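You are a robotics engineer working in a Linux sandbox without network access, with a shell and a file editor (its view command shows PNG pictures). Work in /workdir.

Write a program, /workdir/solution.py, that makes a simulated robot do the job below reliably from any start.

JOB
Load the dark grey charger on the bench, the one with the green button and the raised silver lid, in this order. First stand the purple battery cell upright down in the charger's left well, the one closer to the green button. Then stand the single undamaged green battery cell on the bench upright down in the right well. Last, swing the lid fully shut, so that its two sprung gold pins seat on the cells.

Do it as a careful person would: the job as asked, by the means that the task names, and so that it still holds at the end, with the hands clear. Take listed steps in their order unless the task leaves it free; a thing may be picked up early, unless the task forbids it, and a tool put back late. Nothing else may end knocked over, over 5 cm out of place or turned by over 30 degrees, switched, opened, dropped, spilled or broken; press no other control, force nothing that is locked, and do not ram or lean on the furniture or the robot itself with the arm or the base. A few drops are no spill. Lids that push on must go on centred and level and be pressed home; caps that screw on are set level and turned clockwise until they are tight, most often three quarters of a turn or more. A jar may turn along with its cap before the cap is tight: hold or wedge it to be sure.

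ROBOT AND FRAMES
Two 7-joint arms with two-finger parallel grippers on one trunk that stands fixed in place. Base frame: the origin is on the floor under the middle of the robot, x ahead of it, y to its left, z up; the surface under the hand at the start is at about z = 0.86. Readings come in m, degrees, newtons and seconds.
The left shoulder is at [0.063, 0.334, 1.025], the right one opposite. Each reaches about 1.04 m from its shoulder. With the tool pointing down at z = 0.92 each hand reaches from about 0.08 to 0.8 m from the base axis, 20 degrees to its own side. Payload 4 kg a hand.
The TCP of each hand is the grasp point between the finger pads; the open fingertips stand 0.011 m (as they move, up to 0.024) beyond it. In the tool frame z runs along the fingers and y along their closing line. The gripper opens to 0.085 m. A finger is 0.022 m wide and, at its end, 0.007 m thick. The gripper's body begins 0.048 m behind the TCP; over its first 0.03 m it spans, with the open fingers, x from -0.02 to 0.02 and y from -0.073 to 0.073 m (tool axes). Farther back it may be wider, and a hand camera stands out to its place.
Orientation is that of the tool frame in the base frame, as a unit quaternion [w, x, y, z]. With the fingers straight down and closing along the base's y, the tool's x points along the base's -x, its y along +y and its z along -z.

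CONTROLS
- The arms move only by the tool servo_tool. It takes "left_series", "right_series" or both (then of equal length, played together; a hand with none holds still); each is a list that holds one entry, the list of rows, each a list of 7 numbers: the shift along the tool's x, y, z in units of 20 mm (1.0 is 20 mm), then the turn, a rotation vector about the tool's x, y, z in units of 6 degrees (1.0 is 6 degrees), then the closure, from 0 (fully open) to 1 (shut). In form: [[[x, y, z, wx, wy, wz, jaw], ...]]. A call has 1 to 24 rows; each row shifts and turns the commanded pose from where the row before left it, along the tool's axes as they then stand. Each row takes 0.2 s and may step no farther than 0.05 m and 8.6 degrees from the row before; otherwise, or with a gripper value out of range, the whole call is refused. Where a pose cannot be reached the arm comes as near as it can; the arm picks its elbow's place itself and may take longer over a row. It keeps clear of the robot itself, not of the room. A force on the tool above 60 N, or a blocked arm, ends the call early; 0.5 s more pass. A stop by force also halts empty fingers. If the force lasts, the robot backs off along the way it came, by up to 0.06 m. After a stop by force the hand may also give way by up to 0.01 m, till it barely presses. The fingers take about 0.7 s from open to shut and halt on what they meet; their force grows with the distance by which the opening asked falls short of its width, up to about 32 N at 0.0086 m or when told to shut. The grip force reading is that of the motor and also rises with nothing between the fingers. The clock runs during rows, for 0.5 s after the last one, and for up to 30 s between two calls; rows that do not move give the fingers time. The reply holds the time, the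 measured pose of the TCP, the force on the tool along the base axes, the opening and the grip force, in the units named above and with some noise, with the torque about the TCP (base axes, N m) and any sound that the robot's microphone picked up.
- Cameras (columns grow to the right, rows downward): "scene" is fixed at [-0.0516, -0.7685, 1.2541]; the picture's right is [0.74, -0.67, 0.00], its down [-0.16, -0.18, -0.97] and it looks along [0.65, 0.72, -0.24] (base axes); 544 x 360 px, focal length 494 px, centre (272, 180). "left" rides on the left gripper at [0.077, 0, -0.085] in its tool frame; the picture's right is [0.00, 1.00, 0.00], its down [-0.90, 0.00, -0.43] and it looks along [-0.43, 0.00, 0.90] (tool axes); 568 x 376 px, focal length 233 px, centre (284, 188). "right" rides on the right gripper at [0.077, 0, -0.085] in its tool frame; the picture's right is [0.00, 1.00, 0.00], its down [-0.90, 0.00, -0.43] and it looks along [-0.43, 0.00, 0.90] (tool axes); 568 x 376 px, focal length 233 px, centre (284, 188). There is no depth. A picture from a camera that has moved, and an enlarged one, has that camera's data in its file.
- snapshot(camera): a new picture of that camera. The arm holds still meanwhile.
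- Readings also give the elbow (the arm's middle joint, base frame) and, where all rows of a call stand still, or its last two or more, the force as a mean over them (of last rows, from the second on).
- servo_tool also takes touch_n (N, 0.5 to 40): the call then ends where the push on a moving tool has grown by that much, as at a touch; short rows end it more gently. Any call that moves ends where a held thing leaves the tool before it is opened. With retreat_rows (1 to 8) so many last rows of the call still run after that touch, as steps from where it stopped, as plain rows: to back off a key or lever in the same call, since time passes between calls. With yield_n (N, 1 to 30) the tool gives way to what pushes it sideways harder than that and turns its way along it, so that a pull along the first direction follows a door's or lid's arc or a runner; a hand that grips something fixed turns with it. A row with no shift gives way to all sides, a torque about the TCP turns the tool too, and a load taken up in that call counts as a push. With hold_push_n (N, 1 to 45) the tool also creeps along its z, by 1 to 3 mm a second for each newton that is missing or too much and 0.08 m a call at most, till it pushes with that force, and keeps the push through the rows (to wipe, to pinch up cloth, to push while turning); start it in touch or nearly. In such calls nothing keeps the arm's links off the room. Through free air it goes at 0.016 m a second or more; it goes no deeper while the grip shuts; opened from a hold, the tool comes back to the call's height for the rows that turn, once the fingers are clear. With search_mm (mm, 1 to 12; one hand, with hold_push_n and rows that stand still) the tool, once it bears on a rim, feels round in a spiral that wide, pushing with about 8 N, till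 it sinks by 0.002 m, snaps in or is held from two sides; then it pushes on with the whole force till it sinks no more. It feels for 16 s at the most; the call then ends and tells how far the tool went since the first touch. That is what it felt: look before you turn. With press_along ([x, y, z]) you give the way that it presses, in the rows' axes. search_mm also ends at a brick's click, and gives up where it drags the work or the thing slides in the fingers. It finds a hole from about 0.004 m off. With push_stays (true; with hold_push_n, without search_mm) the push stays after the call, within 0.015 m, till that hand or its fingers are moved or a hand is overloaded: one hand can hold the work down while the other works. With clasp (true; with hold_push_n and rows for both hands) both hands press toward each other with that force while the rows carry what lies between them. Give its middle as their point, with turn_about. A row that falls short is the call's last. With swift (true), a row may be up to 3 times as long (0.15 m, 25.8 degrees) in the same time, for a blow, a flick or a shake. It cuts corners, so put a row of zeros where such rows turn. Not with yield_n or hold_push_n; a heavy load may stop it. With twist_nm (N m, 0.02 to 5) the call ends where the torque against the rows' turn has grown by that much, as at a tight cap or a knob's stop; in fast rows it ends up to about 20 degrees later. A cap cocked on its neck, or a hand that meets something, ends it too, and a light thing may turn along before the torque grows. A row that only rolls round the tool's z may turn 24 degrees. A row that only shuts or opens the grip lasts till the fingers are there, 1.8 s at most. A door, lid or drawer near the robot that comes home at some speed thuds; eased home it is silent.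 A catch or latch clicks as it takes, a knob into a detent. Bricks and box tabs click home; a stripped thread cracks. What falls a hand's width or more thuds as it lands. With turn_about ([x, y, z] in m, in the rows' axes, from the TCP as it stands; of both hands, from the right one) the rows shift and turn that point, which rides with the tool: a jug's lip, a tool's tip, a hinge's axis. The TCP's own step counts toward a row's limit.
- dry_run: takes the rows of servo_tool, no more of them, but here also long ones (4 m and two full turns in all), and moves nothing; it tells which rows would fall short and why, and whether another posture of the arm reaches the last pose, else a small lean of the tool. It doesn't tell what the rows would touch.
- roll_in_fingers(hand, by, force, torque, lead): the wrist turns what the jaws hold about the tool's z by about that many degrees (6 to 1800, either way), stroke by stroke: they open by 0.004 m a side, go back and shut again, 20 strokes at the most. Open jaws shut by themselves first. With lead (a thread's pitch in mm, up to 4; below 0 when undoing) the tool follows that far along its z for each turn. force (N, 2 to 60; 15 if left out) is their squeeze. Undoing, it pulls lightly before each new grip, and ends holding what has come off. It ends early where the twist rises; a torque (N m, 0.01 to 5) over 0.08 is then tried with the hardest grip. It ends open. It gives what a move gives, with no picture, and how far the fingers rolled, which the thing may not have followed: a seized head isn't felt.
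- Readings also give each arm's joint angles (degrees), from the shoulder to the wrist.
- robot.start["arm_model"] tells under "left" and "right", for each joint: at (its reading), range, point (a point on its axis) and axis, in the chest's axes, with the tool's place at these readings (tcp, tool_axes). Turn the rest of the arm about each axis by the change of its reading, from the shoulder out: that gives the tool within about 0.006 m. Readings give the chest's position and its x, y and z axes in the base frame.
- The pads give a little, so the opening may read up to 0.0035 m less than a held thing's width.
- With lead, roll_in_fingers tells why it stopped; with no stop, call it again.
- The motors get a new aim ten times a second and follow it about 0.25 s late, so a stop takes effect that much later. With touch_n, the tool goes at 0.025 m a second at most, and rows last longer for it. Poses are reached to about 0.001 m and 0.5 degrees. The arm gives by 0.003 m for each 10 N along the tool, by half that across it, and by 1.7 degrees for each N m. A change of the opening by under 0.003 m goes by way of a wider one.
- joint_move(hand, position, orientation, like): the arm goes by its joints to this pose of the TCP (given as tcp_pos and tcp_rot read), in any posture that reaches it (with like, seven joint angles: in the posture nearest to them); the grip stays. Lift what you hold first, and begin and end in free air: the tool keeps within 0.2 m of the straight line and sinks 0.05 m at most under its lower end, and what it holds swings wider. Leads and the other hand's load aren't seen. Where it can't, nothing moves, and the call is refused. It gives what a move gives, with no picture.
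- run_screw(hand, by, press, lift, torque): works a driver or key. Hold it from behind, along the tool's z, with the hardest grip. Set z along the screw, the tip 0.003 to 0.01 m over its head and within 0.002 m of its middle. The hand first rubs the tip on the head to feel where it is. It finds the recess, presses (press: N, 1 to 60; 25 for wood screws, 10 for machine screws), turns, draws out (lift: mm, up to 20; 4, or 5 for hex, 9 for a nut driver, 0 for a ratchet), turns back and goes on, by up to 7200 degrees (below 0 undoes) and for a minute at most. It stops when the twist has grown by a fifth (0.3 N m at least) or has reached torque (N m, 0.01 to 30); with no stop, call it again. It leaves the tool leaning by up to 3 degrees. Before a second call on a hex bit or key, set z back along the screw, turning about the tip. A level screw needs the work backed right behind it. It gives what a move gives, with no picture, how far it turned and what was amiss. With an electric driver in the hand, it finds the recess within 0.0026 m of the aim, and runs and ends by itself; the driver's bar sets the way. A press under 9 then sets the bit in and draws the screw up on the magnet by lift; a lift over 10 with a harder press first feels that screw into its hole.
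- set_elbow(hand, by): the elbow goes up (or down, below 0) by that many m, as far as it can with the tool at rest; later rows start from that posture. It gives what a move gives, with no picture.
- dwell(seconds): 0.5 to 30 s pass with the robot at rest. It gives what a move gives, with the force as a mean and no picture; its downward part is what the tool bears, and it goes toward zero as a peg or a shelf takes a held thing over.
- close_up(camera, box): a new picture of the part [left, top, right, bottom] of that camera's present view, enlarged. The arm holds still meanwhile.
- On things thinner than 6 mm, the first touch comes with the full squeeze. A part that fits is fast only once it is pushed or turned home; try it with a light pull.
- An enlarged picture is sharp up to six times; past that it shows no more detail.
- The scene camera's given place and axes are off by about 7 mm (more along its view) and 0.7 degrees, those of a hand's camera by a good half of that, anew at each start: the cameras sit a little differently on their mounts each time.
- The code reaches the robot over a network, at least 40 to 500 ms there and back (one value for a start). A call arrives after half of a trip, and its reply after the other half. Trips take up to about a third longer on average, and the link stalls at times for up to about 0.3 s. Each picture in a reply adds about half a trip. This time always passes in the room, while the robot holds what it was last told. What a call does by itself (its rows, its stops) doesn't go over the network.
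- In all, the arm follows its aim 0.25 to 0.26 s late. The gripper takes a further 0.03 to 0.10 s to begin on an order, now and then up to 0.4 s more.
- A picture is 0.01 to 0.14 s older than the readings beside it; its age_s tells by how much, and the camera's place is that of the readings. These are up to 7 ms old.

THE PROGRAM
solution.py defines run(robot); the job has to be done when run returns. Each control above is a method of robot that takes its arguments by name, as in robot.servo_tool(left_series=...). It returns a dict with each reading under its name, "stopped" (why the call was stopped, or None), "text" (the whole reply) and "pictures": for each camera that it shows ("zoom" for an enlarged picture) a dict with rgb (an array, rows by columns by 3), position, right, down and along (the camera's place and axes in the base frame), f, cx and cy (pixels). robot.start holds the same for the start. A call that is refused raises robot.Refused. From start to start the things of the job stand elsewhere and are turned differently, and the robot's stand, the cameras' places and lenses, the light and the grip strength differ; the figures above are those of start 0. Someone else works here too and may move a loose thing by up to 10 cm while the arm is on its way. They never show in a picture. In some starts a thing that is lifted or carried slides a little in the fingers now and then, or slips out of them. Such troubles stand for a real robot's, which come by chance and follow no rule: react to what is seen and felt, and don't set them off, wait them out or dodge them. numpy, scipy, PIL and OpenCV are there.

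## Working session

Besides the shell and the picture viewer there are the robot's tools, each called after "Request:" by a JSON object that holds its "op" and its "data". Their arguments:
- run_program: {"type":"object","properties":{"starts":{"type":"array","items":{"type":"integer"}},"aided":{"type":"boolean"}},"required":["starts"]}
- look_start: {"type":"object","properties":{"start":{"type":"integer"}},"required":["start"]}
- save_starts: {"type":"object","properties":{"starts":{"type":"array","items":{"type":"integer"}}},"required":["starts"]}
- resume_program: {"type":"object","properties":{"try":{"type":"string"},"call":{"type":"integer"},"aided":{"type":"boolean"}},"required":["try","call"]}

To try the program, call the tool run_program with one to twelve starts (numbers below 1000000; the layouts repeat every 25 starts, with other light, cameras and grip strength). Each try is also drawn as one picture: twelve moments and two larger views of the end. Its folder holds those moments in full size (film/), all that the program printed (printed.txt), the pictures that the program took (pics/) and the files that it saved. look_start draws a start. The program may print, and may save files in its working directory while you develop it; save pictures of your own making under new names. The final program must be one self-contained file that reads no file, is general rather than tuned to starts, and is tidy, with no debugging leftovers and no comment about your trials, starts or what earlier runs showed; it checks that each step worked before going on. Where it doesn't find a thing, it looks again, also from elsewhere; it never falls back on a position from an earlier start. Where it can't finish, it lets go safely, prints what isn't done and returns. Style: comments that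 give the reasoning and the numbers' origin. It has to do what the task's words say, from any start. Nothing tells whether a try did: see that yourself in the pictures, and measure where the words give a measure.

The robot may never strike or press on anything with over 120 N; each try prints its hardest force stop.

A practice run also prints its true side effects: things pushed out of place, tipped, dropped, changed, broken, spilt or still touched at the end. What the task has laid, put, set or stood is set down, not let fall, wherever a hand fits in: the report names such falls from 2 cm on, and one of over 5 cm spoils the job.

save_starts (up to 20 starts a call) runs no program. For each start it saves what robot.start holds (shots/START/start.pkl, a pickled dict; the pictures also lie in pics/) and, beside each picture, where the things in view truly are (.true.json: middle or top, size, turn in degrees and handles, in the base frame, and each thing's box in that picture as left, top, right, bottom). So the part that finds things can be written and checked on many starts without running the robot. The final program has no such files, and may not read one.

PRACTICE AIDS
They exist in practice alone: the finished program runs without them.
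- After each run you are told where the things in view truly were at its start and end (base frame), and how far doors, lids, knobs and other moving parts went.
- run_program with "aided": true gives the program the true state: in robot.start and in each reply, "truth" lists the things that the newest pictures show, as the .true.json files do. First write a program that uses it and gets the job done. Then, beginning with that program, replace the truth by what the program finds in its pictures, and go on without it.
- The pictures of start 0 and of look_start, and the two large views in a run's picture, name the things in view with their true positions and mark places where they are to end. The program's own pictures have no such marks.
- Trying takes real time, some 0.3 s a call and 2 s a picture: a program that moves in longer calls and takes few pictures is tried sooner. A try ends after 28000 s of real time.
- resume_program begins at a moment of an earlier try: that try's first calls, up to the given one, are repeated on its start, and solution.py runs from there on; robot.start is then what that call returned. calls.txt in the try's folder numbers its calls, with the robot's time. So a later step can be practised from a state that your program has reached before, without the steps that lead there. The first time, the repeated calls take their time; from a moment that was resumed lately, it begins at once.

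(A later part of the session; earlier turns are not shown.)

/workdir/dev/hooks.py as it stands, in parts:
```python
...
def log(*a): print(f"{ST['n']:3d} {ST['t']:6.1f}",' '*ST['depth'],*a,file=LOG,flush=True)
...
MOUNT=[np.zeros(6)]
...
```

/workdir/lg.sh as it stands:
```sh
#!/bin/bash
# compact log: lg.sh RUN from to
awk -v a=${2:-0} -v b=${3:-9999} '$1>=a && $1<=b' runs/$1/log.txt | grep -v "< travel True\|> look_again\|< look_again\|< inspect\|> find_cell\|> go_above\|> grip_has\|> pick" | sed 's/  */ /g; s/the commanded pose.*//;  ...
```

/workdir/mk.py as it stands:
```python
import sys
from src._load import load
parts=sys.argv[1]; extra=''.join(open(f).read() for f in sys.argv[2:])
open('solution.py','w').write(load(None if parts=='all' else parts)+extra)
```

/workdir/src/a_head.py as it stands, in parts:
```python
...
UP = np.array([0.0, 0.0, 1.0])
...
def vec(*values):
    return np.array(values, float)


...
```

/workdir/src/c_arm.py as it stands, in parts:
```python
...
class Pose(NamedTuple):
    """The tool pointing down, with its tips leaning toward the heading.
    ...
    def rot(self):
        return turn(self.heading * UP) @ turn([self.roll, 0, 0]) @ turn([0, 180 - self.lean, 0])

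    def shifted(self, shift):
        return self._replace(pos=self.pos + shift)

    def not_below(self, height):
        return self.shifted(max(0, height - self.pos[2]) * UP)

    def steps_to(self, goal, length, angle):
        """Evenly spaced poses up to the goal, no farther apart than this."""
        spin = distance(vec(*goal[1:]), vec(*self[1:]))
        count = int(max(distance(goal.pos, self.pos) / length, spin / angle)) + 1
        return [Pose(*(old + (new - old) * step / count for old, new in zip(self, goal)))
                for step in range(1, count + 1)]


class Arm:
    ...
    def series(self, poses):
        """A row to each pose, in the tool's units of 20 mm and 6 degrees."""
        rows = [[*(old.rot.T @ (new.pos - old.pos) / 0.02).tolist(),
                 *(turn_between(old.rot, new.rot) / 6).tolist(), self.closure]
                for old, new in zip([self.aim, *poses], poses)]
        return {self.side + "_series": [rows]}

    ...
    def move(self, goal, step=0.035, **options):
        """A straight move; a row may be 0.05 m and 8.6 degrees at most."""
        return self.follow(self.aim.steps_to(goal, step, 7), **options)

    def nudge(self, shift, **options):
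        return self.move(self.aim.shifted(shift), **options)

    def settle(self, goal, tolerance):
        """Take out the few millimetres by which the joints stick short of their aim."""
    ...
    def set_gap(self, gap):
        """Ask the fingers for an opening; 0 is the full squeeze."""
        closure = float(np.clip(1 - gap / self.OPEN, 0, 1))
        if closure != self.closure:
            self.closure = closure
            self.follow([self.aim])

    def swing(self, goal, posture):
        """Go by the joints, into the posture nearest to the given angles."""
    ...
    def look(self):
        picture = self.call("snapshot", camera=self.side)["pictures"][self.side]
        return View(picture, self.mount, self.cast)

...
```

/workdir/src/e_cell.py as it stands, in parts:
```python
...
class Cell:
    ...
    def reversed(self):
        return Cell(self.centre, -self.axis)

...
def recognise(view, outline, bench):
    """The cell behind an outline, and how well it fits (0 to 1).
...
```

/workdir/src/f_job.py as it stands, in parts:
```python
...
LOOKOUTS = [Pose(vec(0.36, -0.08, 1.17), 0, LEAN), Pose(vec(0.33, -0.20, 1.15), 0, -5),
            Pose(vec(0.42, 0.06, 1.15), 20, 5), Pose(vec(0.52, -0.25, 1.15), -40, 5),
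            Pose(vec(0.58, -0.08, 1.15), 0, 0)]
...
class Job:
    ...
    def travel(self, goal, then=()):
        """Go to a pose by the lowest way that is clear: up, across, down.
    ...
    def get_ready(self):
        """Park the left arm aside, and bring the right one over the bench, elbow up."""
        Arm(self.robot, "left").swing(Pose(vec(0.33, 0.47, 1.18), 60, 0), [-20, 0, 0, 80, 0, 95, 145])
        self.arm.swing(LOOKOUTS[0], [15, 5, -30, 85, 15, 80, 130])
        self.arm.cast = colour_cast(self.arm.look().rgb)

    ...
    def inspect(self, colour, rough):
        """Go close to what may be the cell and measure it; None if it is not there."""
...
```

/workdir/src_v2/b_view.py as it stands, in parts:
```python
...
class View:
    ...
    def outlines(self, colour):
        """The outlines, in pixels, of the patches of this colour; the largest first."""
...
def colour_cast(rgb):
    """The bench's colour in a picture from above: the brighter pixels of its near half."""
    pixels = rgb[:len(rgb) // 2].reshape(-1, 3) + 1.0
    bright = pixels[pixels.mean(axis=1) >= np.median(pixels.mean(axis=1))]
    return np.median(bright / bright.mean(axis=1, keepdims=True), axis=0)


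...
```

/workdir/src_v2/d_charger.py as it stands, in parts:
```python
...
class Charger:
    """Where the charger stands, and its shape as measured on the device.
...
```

View /workdir/pics/m.png

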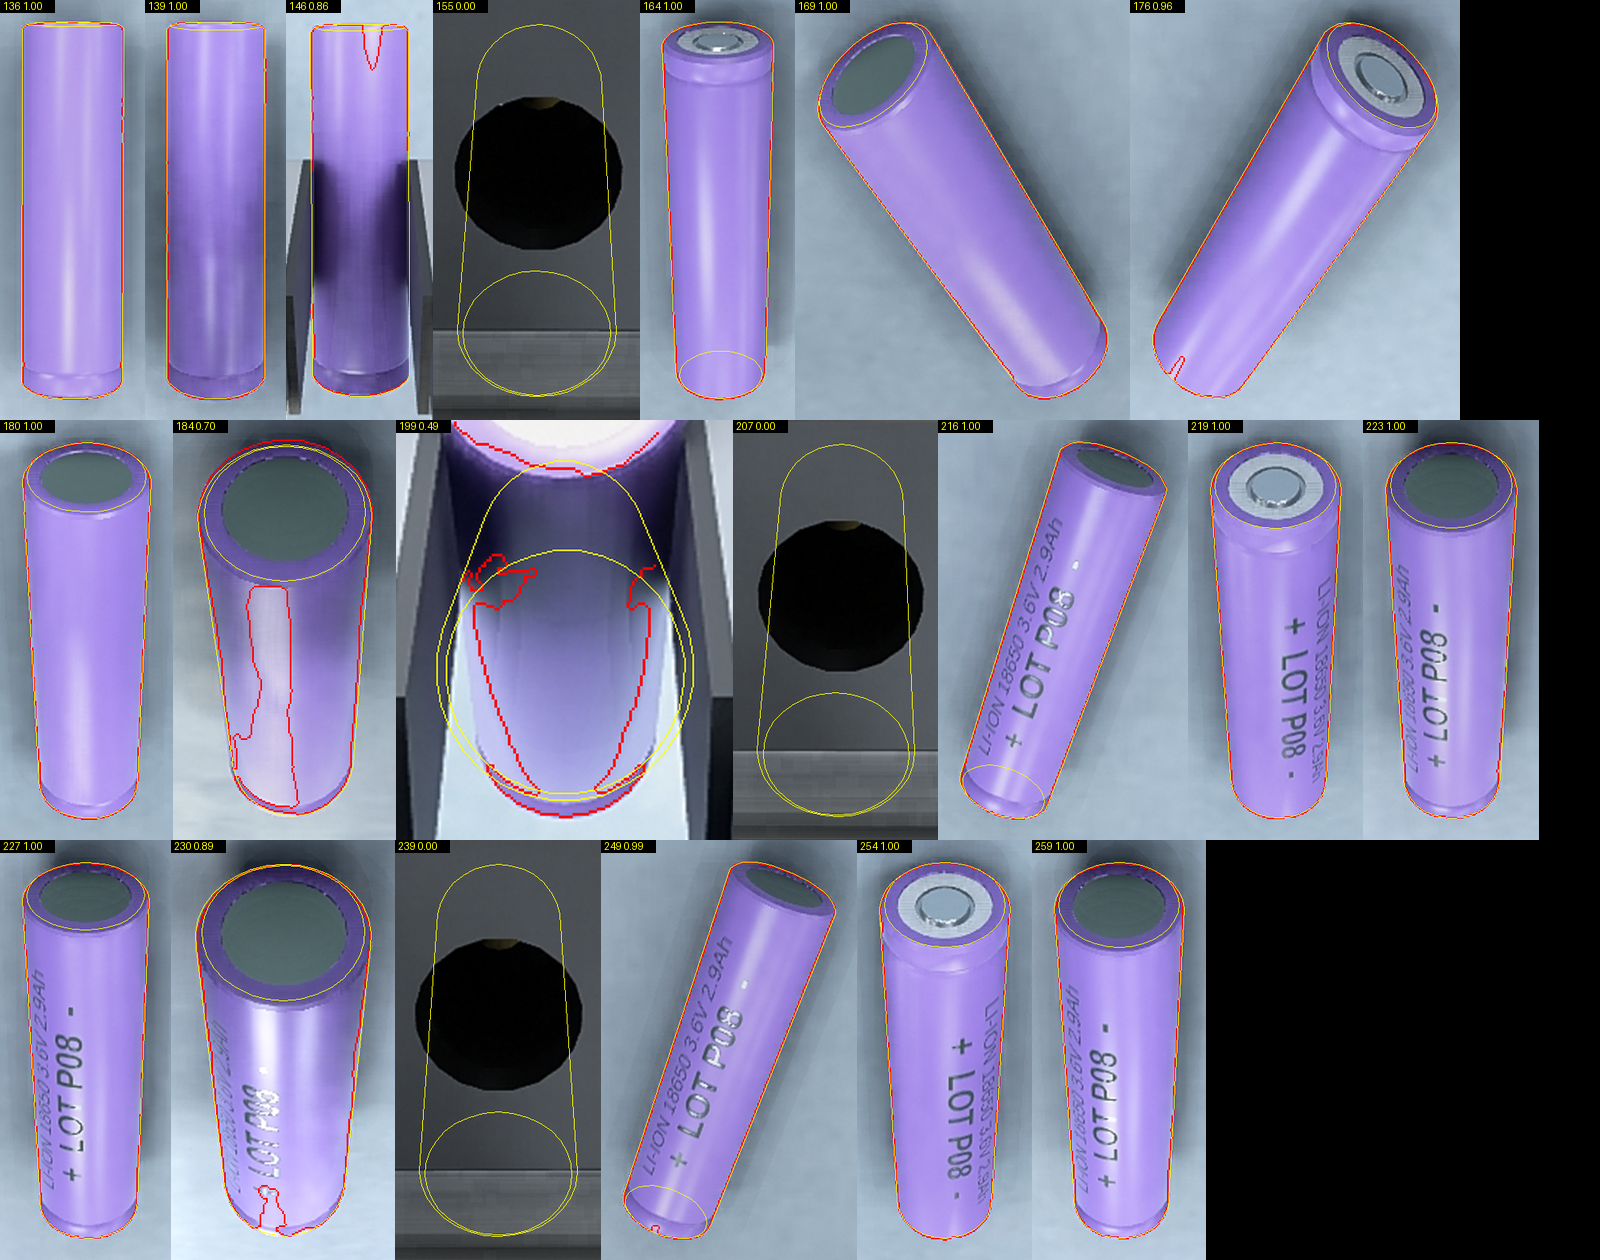

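```bash
cd /workdir && for r in 017_start56 017_start57; do echo $r; grep -A1 "> grip_has_changed\|> put_down\|< go_above\|relief" runs/$r/log.txt | grep "fit\|put_down\|go_above\|relief" | grep -v "> go_above" | sed 's/  */ /g' | cut -c1-120; grep "search\|left the" runs/$r/log.txt | cut -c1-100; done; ./lg.sh 017_start54 215 404 | grep "Setback\|left the\|go_above\|relief\|let_go" | cut -c1-140
```

```text
017_start56
 29 32.7 relief 0.006
 32 37.1 < go_above Pose([446.3 -5.8 920.8],-0,18)
 58 70.1 relief 0.231
 71 80.5 relief 0.015
 76 86.3 < go_above Pose([482.9 61. 888.4],-119,10)
 81 94.1 > put_down purple
104 130.1 relief 0.244
114 140.3 relief 0.023
117 143.7 < go_above Pose([413.1 -52.9 889.2],-55,25)
123 152.6 > put_down purple
151 187.9 relief 0.232
155 196.0 relief 0.013
158 200.3 < go_above Pose([471.4 -44.8 889.2],-314,25)
163 208.5 > put_down purple
170 217.8 fit Cell([ 404.8 -159. 963.2] ax [-13. 12. 98.] tilt 10.2) 0.58 err [-6.2 5. 16.2] tilt 2
177 223.3 fit Cell([ 408.8 -161.9 951.2] ax [ -1. 0. 100.] tilt 0.8) 0.63 err [-4.2 4.1 20.2] tilt 8
194 249.4 relief 0.006
197 253.8 < go_above Pose([ 409. -164. 920.8],-361,18)
207 267.0 fit Cell([ 628.3 -106. 1006.9] ax [ -2. -0. 100.] tilt 0.9) 1.00 err [-1.7 -1. 0.9] tilt 0
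213 275.6 fit Cell([ 626.5 -106.2 941.8] ax [ -6. 1. 100.] tilt 3.7) 1.00 err [-3.5 -0.2 1.8] tilt 0
227 294.0 relief 0.006
230 298.9 < go_above Pose([ 534.7 -227. 920.8],-361,18)
265 343.8 relief 0.183
277 356.5 relief 0.012
280 359.9 < go_above Pose([ 582.9 -257.3 889.2],-269,25)
286 368.7 > put_down green
293 377.6 fit Cell([ 452.5 -167.7 935.9] ax [ 2. -2. 100.] tilt 1.8) 0.66 err [ 3.5 -3.7 -9.1] tilt 1
309 404.0 relief 0.007
312 408.5 < go_above Pose([ 448.4 -165.2 920.8],-361,18)
322 422.0 fit Cell([ 629.1 -148.2 997.4] ax [ 3. -0. 100.] tilt 1.6) 0.95 err [-1.9 -0.2 2.4] tilt 1
325 424.2 fit Cell([ 629. -146.1 1008.1] ax [ 0. -0. 100.] tilt 0.2) 0.95 err [-2. -1.1 3.1] tilt 0
329 430.8 fit Cell([ 631.7 -146.2 938. ] ax [ 0. -0. 100.] tilt 0.3) 1.00 err [-0.3 -1.2 -0. ] tilt 0
 87  104.2     servo {} [ 436.7 -110.8  993.1] F [-0.9  0.3 -0.6] 0.0 stopped in row 1 (right hand):
 87  104.2    ! travel Setback('the hand was stopped on its way (stopped in row 1 (right hand): the 
128  160.1     servo {} [ 402.2 -133.9 1008.9] F [0.4 0.6 0.2] 0.0 stopped in row 18 (right hand): t
128  160.1    ! travel Setback('the hand was stopped on its way (stopped in row 18 (right hand): the
331  440.8   servo {'hold_push_n': 5, 'search_mm': 5} [ 629.  -144.6  945.7] F [1.1 0.5 1.1] 0.018 s
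017_start57
 28 22.0 relief 0.005
 31 24.6 < go_above Pose([497.2 26. 921. ],-0,18)
 68 57.5 relief 0.009
 73 64.2 relief 0.351
 80 72.5 < go_above Pose([ 530.3 -133.5 888.5],-228,10)
 85 78.5 > put_down purple
119 113.6 relief 0.254
123 120.3 relief 0.01
126 122.9 < go_above Pose([ 532.5 -189.2 889.4],-346,25)
132 129.7 > put_down purple
139 136.4 fit Cell([ 418.5 -125.2 949.3] ax [-0. 35. 94.] tilt 20.2) 0.85 err [ -0.5 -11.2 1.3] tilt 1
144 143.0 fit Cell([ 408.1 -151.9 965.3] ax [-25. 2. 97.] tilt 14.4) 0.50 err [ 1.1 1.1 15.3] tilt 20
166 173.3 relief 0.011
173 182.7 relief 0.349
179 192.1 < go_above Pose([ 453.1 -153.5 889.4],-183,25)
185 198.8 > put_down purple
190 204.9 fit Cell([502.7 -36.1 940.7] ax [ 4. -4. 100.] tilt 3.3) 0.75 err [ 2.7 -3.1 -6.3] tilt 0
209 229.5 relief 0.005
212 232.1 < go_above Pose([499.3 -33.3 921. ],-0,18)
222 242.1 fit Cell([ 680.7 -55.2 1006.6] ax [ -0. 0. 100.] tilt 0.1) 0.92 err [-1.3 -0.2 -0.4] tilt 0
225 246.6 fit Cell([676.5 -55.2 941.7] ax [ -6. 1. 100.] tilt 3.5) 1.00 err [-3.5 -0.2 0.7] tilt 1
241 263.2 relief 0.006
244 265.8 < go_above Pose([331.1 -68.1 921. ],-0,18)
280 298.7 relief 0.012
291 306.0 relief 0.246
296 313.9 < go_above Pose([ 551.5 -126.8 889.4],-244,25)
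302 320.6 > put_down green
310 327.8 fit Cell([ 420.5 -155.2 939.6] ax [-40. 39. 83.] tilt 33.9) 0.56 err [ 1.5 -1.2 -8.4] tilt 1
315 332.5 fit Cell([ 419.2 -154.4 934.2] ax [53. -1. 85.] tilt 31.8) 0.70 err [ -3.8 0.6 -17.8] tilt 29
322 337.6 fit Cell([ 416.8 -151. 954.6] ax [ -6. 4. 100.] tilt 4.0) 0.57 err [ 1.8 -2. -10.4] tilt 2
340 361.4 relief 0.006
343 363.9 < go_above Pose([ 414.6 -149.1 921. ],-360,18)
354 375.0 fit Cell([ 678.6 -95.3 1007.9] ax [ 2. 1. 100.] tilt 1.2) 0.98 err [-0.4 -0.3 -0.1] tilt 1
357 379.3 fit Cell([680. -95.3 940. ] ax [ 4. -0. 100.] tilt 2.5) 0.96 err [ 0. -0.3 -1. ] tilt 0
 88   80.8     servo {} [ 530.3 -131.7  994.4] F [-0.9  1.3 -0.5] 0.0 stopped in row 2 (right hand):
 88   80.8    ! travel Setback('the hand was stopped on its way (stopped in row 2 (right hand): the 
359  390.1   servo {'hold_push_n': 5, 'search_mm': 5} [679.2 -95.9 934. ] F [0.6 0.5 0.4] 0.0186 sto
219 220.9 relief 0.408
223 228.5 relief 0.025
226 232.2 < go_above Pose([ 357.4 -170.3 889.2],-18,25)
231 239.8 ! insert Setback('the purple cell needs another grip')
234 242.7 servo {} [ 357.7 -169.6 1007.2] F [-1.5 0.7 0.7] 0.0 stopped in row 1 (right hand): the held thing left the tool; 
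234 242.7 ! travel Setback('the hand was stopped on its way (stopped in row 1 (right hand): the held thing left the tool; 
254 268.3 relief 0.412
259 276.3 relief 0.026
262 279.9 < go_above Pose([ 277. -145.4 889.2],-19,25)
266 285.5 ! look_again Setback('the purple cell is no longer where it was')
266 285.5 ! pick Setback('the purple cell is no longer where it was')
285 312.1 relief 0.409
289 319.7 relief 0.026
292 323.4 < go_above Pose([ 277.1 -145.2 889.2],-18,25)
296 328.9 ! look_again Setback('the purple cell is no longer where it was')
296 328.9 ! pick Setback('the purple cell is no longer where it was')
316 356.1 relief 0.406
320 363.8 relief 0.023
323 367.4 < go_above Pose([ 277. -145.3 889.2],-19,25)
329 375.9 ! insert Setback('the purple cell needs another grip')
332 383.3 servo {} [ 334. -75.5 1009.7] F [ 0.9 -0.4 0.3] 0.0001 heard: thud, thud | stopped in row 14 (right hand): the held thing left the
332 383.3 ! travel Setback('the hand was stopped on its way (stopped in row 14 (right hand): the held thing left the tool; 
352 408.3 relief 0.389
356 416.7 relief 0.018
359 420.3 < go_above Pose([288.9 -8. 889.2],-251,25)
365 428.8 ! insert Setback('the purple cell needs another grip')
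393 458.7 > let_go purple 0.04
```

```bash
cd /workdir && cat > dev/reach.py <<'E'


def test(robot):
    job=Job(robot); job.get_ready(); arm=job.arm; home=arm.aim
    r=robot.dwell(seconds=0.5); log(r['right_joint angles'])
    def ok(p):
        above=p.shifted(0.08*UP)
        t=robot.robot.dry_run(**arm.series([*home.steps_to(above,0.1,30),p]))['text']
        if 'fall short' not in t: return '.'
        for j in '4675123':
            if f'joint {j}' in t or f', {j} at' in t: return j
        return 'b' if 'body' in t else '?'
    H=list(range(90,-301,-30)); log(H)
    for lean,z in((-35,0.885),(55,0.925),(0,0.89)):
        for x,y in ((0.35,-0.2),(0.35,-0.05),(0.45,-0.2),(0.45,-0.05),(0.45,0.1),(0.55,-0.2),(0.55,-0.05),(0.55,0.1)):
            log(lean,x,f'{y:5.2f}',' '.join(ok(Pose(vec(x,y,z),h,lean)) for h in H))
E
python3 mk.py all dev/hooks.py dev/reach.py
```

```text
(no output)
```

Request:
{"op": "run_program", "data": {"starts": [54], "aided": true}}

```text
start 54: the program ran to its end; ended at 110 s after 340 calls; force stops 0; side effects: none; picture: runs/018_start54/film.png
truly, at the start (base frame, m): purple battery cell middle [0.521, 0.14, 0.892], turned -155.0 degrees; left charger well top [0.68, -0.055, 0.872], turned 180.0 degrees; green battery cell middle [0.476, -0.099, 0.892], turned 38.0 degrees; right charger well top [0.68, -0.095, 0.872], turned 180.0 degrees; charger lid middle [0.767, -0.075, 1.004], turned to 100.0 degrees (shut 0.0, open 100.0); charger start button middle [0.655, 0.034, 0.904], slid to -0.0 (shut 0.0, open 0.004); charger mode switch middle [0.712, 0.021, 0.912], turned to 0.0 degrees (shut -60.0, open 60.0); sponge middle [0.4, -0.57, 0.976]
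truly, at the end (base frame, m): purple battery cell middle [0.521, 0.14, 0.892], turned -155.0 degrees; left charger well top [0.68, -0.055, 0.872], turned 180.0 degrees; green battery cell middle [0.476, -0.099, 0.892], turned 38.0 degrees; right charger well top [0.68, -0.095, 0.872], turned 180.0 degrees; charger lid middle [0.767, -0.075, 1.004], turned to 100.0 degrees (shut 0.0, open 100.0); module tray middle [0.562, 0.558, 0.87], turned 180.0 degrees; charger start button middle [0.655, 0.034, 0.904], slid to -0.0 (shut 0.0, open 0.004); charger mode switch middle [0.712, 0.021, 0.912], turned to 0.0 degrees (shut -60.0, open 60.0)
truly, parts that move: charger lid turns from 0 (shut) to 100 (open) degrees: 100 at the start, 100 to 100 on the way, 100 at the end; charger start button slides from 0 (shut) to 4 (open) mm: -0 at the start, -0 to -0 on the way, -0 at the end; charger mode switch turns from -60 (shut) to 60 (open) degrees: 0 at the start, 0 to 0 on the way, 0 at the end
```

```bash
cd /workdir && cat runs/018_start54/log.txt | cut -c10-; sed -n '/ 8[0-9] /p' runs/017_start57/log.txt | cut -c1-220 | head -30
```

```text
6  [24.0, 2.4, -28.0, 84.3, 15.4, 82.6, 127.6]
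6  [90, 60, 30, 0, -30, -60, -90, -120, -150, -180, -210, -240, -270, -300]
6  -35 0.35 -0.20 . . . . . . . . 4 4 . . . .
6  -35 0.35 -0.05 . . . . . . . . . . . . . .
6  -35 0.45 -0.20 6 . . . . . . . . . . . . .
6  -35 0.45 -0.05 6 6 . . . . . . . . . . . .
6  -35 0.45  0.10 6 6 6 6 . . . . . . . . 6 6
6  -35 0.55 -0.20 6 6 6 6 . . . . . . . . . .
6  -35 0.55 -0.05 6 6 6 6 . . . . . . . . . 6
6  -35 0.55  0.10 6 6 6 6 6 . . . . . . . 6 6
6  55 0.35 -0.20 . 4 4 4 . . . . . . . . 6 6
6  55 0.35 -0.05 . 4 4 . . . . 6 6 6 6 6 6 6
6  55 0.45 -0.20 6 . 4 4 . . . . 6 6 6 6 6 6
6  55 0.45 -0.05 7 . . . . . . 6 6 6 6 6 6 6
6  55 0.45  0.10 7 . . . . . 6 6 6 6 6 6 6 6
6  55 0.55 -0.20 6 7 . . . . . 6 6 6 6 6 6 6
6  55 0.55 -0.05 7 . . . . . 6 6 6 6 6 6 6 6
6  55 0.55  0.10 7 . . . . 6 6 6 6 6 6 6 6 6
6  0 0.35 -0.20 . . . . . . . . . . . . . .
6  0 0.35 -0.05 . . . . . . . . . . . . . .
6  0 0.45 -0.20 6 . . . . . . . . . . . . .
6  0 0.45 -0.05 . . . . . . . . . . . . . .
6  0 0.45  0.10 6 . . . . . . . . . . . . .
6  0 0.55 -0.20 6 . . . . . . . . . . . . .
6  0 0.55 -0.05 6 . . . . . . . . . . . . .
6  0 0.55  0.10 6 7 . . . . . . . . . . . .
6  cpu 1.2
 80   72.5    < travel True
 80   72.5   < go_above Pose([ 530.3 -133.5  888.5],-228,10)
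 80   72.5   > look_again  purple Cell([ 517.9 -119.9  869.1] ax [ 67. -74.  -0.] tilt 90.0) 0.008
 81   72.5    fit Cell([ 518.  -119.7  869.1] ax [ 67. -74.  -0.] tilt 90.0) 1.00 err [-1.   0.3  0.1] tilt 90
 81   72.5   < look_again [,Cell([ 518.  -119.7  869.1] ax [ 67. -74.  -0.] tilt 90.0)]
 83   77.2   servo {'touch_n': 4} [ 530.9 -133.6  889.1] F [0.5 0.  0.5] 0.0454 
 83   77.2   > look_again  purple Cell([ 518.  -119.7  869.1] ax [ 67. -74.  -0.] tilt 90.0) 0.005
 84   77.2    fit Cell([ 518.6 -120.1  869.1] ax [ 67. -75.  -0.] tilt 90.0) 0.55 err [-0.4 -0.1  0.1] tilt 90
 84   77.2   < look_again [,Cell([ 518.6 -120.1  869.1] ax [ 67. -75.  -0.] tilt 90.0)]
 85   78.5  > insert  purple
 85   78.5  ! insert Setback('the purple cell needs another grip')
 85   78.5  > free_hand  purple
 85   78.5   > put_down  purple
 85   78.5    > travel  Pose([445.8  20.8 965.7],135,-80)
 88   80.8     servo {} [ 530.3 -131.7  994.4] F [-0.9  1.3 -0.5] 0.0 stopped in row 2 (right hand): the held thing left the tool; the commanded pose is now the measured one
 88   80.8    ! travel Setback('the hand was stopped on its way (stopped in row 2 (right hand): the held thing left the tool; the commanded pose is now the measured one)')
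```

```bash
cd /workdir && grep "charger" runs/017_start57/log.txt | head -3; sed -n '44,58p' runs/017_start57/calls.txt | tr '\n' ';'; cat > dev/resume.py <<'E'


def resumed(robot,origin,heading=0,mount=np.zeros(6)):
    r=robot.dwell(seconds=0.5); r=dict(r); r['pictures']=robot.snapshot(camera='right')['pictures']; robot.start=r
    job=Job(robot); job.charger=Charger(vec(*origin),heading); job.arm.mount=np.array(mount); MOUNT[0]=job.arm.mount
    job.arm.closure=1-job.arm.gap/0.085
    job.arm.move(job.arm.aim.not_below(1.05)); job.arm.swing(LOOKOUTS[0],[24,2,-28,84,15,83,128]); job.arm.cast=colour_cast(job.arm.look().rgb)
    return job
def truth(job,colour):
    job.robot.snapshot(camera='right'); t=ST['truth'].get(colour+' battery cell')
    return t and ((np.array(t['centre'])-job.arm.pos)@job.arm.rot*1000,t['tilt'])
E
cat > dev/lying.py <<'E'


def test(robot):
    job=resumed(robot,(0.68,-0.075,0.9)); arm=job.arm
    for lean,gap in ((0,0),(0,0.018),(0,0.028),(0,0.045),(-35,0.018),(-35,0.028)):
        arm.set_gap(gap); job.travel(Pose(vec(0.42,-0.2,0.90),-45,lean)); arm.nudge(-0.03*UP,step=0.002,touch_n=2); log('TOUCH',lean,gap,round(arm.pos[2]-0.86,4),arm.gap)
        arm.nudge(0.02*UP)
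    for lean,along,above in ((-35,0.02,0.003),(-35,0.02,0.0005),(-35,0.005,0.0005),(0,0,0.0005),(-25,0.012,0.0005),(0,0.02,0.0005)):
        arm.set_gap(0.085); job.travel(Pose(vec(0.50,-0.12,1.02),0,18)); v=arm.look()
        cell=job.inspect('purple',recognise(v,v.outlines('purple')[0],0.86)[0])
        if cell.axis@vec(1,-1,0)<0: cell=cell.reversed()
        h=(cell.to_foot+360)%360-180
        p=Pose(cell.centre+along*cell.axis,h,lean); corner=p.pos[2]+0.024*p.rot[2,2]-0.011*abs(p.rot[2,0]); p=p.shifted(-(0.86+above-corner)/-p.rot[2,2]*p.rot[:,2])
        arm.set_gap(0.03); job.cells={}; job.travel(p.shifted(0.05*UP)); arm.move(p,step=0.01,touch_n=4); arm.settle(p,0.0007); arm.set_gap(0)
        log('GRIP',lean,along,above,'dz',round((arm.pos-p.pos)[2]*1000,1),arm.gap,truth(job,'purple'))
        arm.nudge(0.08*UP); log('  lifted',arm.gap,truth(job,'purple'))
        up=arm.aim; arm.move(up._replace(lean=lean+(90 if lean else 30))); log('  turned',arm.gap,truth(job,'purple'))
        robot.dwell(seconds=5); log('  waited',arm.gap,truth(job,'purple'))
        arm.move(up); log('  back',arm.gap,truth(job,'purple'))
        arm.nudge(-0.09*UP,step=0.005,touch_n=3); arm.set_gap(0.04); arm.nudge(0.08*UP)
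E
python3 mk.py all dev/hooks.py dev/resume.py dev/lying.py
```

```text
  3    5.8  > find_charger 
 21   16.5   charger [679.3 -75.  900. ] -0.43 [ 1.1 -3.4 -1.3] [-2.6 -3.   5.1] 0.046
44 38.5 s servo_tool;45 38.6 s dry_run;46 39.3 s servo_tool;47 39.4 s close_up;48 40.8 s servo_tool;49 40.9 s dry_run;50 43.7 s servo_tool;51 44.4 s servo_tool;52 44.5 s snapshot;53 45.1 s dry_run;54 47.0 s servo_tool;55 47.8 s servo_tool;56 47.9 s snapshot;57 48.8 s close_up;58 49.1 s dry_run;
```

Request:
{"op": "resume_program", "data": {"try": "017_start57", "call": 52, "aided": true}}

```text
start 57: the program ran to its end; ended at 303 s after 221 calls; force stops 0; side effects: purple cell tipped; picture: runs/019_start57/film.png
truly, at the start (base frame, m): purple battery cell middle [0.498, 0.026, 0.892], turned -56.0 degrees; left charger well top [0.68, -0.055, 0.872], turned -180.0 degrees; green battery cell middle [0.332, -0.068, 0.892], turned 132.0 degrees; right charger well top [0.68, -0.095, 0.872], turned -180.0 degrees; charger lid middle [0.767, -0.075, 1.004], turned to 100.0 degrees (shut 0.0, open 100.0); charger start button middle [0.655, 0.034, 0.904], slid to -0.0 (shut 0.0, open 0.004); charger mode switch middle [0.712, 0.021, 0.912], turned to 0.0 degrees (shut -60.0, open 60.0)
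truly, at the end (base frame, m): purple battery cell middle [0.559, -0.109, 0.869], turned -137.0 degrees; left charger well top [0.68, -0.055, 0.872], turned -180.0 degrees; green battery cell middle [0.332, -0.068, 0.892], turned 132.0 degrees; right charger well top [0.68, -0.095, 0.872], turned -180.0 degrees; charger lid middle [0.767, -0.075, 1.004], turned to 100.0 degrees (shut 0.0, open 100.0); charger start button middle [0.655, 0.034, 0.904], slid to -0.0 (shut 0.0, open 0.004); charger mode switch middle [0.712, 0.021, 0.912], turned to 0.0 degrees (shut -60.0, open 60.0); cell charger cord middle [0.87, -0.188, 0.875]; cell charger plug middle [0.917, -0.23, 0.955], turned -90.0 degrees; module tray middle [0.562, 0.471, 0.87], turned -180.0 degrees; marker pen middle [0.73, 0.261, 0.869], turned -96.0 degrees; quarantine tin middle [0.58, -0.55, 1.014], turned -90.0 degrees; tin lid middle [0.58, -0.55, 1.068], turned -90.0 degrees
truly, parts that move: charger lid turns from 0 (shut) to 100 (open) degrees: 100 at the start, 100 to 100 on the way, 100 at the end; charger start button slides from 0 (shut) to 4 (open) mm: -0 at the start, -0 to -0 on the way, -0 at the end; charger mode switch turns from -60 (shut) to 60 (open) degrees: 0 at the start, 0 to 0 on the way, 0 at the end; charger right contact pin slides from 0 (shut) to 4 (open) mm: -0 at the start, -0 to -0 on the way, -0 at the end; charger left contact pin slides from 0 (shut) to 4 (open) mm: -0 at the start, -0 to -0 on the way, -0 at the end
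```

```bash
cd /workdir && grep "TOUCH\|GRIP\|lifted\|turned\|waited\|  back\|left the\|Trace\|Error" runs/019_start57/log.txt | cut -c1-170
```

```text
 10   55.0  TOUCH 0 0 0.0237 0.0
 17   62.1  TOUCH 0 0.018 0.0242 0.0179
 24   69.4  TOUCH 0 0.028 0.0239 0.0281
 31   76.9  TOUCH 0 0.045 0.0217 0.045
 38   85.5  TOUCH -35 0.018 0.026 0.0178
 45   92.8  TOUCH -35 0.028 0.0256 0.0279
 66  112.3  GRIP -35 0.02 0.003 dz 0.5 0.0179 (array([16.8, -0.3, 36.7]), 90)
 68  113.6    lifted 0.0046 (array([-46. ,   4.7,  89.7]), 90)
 69  114.6  servo {} [ 543.6 -144.   967.9] F [-0.5  0.7  0.8] 0.0001 stopped in row 2 (right hand): the held thing left the tool; the commanded pose is now the measured 
 70  114.6    turned 0.0001 (array([-42.2,   6.2,  90.1]), 90)
 72  120.2    waited 0.0001 (array([-42.2,   6.2,  90.1]), 90)
 74  121.3    back 0.0001 (array([-45.2,   7.6,  88.6]), 90)
 93  143.1  GRIP -35 0.02 0.0005 dz 0.3 0.0186 (array([17.9, -0.4, 34.5]), 90)
 95  144.3    lifted 0.0186 (array([17.5, -0.5, 33.6]), 90)
 97  147.6    turned 0.0186 (array([17.9, -0.1, 34. ]), 1)
 99  153.2    waited 0.0186 (array([17.9, -0.1, 34. ]), 1)
101  156.5    back 0.0186 (array([17.5, -0.6, 34.3]), 90)
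123  180.7  GRIP -35 0.005 0.0005 dz 0.1 0.0179 (array([ 5.3,  0.4, 25.1]), 90)
125  181.9    lifted 0.0179 (array([ 5.8,  0.1, 24.7]), 90)
127  185.2    turned 0.0179 (array([ 5.8, -0.4, 24.9]), 0)
129  190.8    waited 0.0179 (array([ 5.8, -0.4, 24.9]), 0)
131  194.1    back 0.0179 (array([ 5.3,  0.1, 25. ]), 90)
150  215.5  GRIP 0 0 0.0005 dz -0.2 0.018 (array([ 1.3, -0.1, 15.3]), 90)
152  216.8    lifted 0.018 (array([ 1.7,  0.5, 14.8]), 90)
154  218.4    turned 0.018 (array([ 2. , -0.4, 15.4]), 59)
156  224.1    waited 0.018 (array([ 2.6,  0.3, 15. ]), 60)
158  225.8    back 0.018 (array([ 1.4, -0.1, 15.8]), 90)
180  249.3  GRIP -25 0.012 0.0005 dz -0.5 0.0182 (array([11.4,  0.3, 24.6]), 90)
182  250.6    lifted 0.0182 (array([12.3, -0.1, 24.8]), 90)
184  253.8    turned 0.0182 (array([11.7, -0.6, 25.4]), 1)
186  259.5    waited 0.0182 (array([11.7, -0.6, 25.4]), 1)
188  262.8    back 0.018 (array([11.2,  0.2, 26.1]), 87)
210  286.2  GRIP 0 0.02 0.0005 dz 0.1 0.0179 (array([21.7, -0.4, 15.6]), 90)
212  287.4    lifted 0.0179 (array([21.8,  0.1, 15.6]), 90)
214  289.1    turned 0.0179 (array([22.3,  0.4, 15.4]), 60)
216  294.7    waited 0.0179 (array([22.3,  0.4, 15.4]), 60)
218  296.6    back 0.0179 (array([22.1, -0.6, 16.1]), 90)
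```

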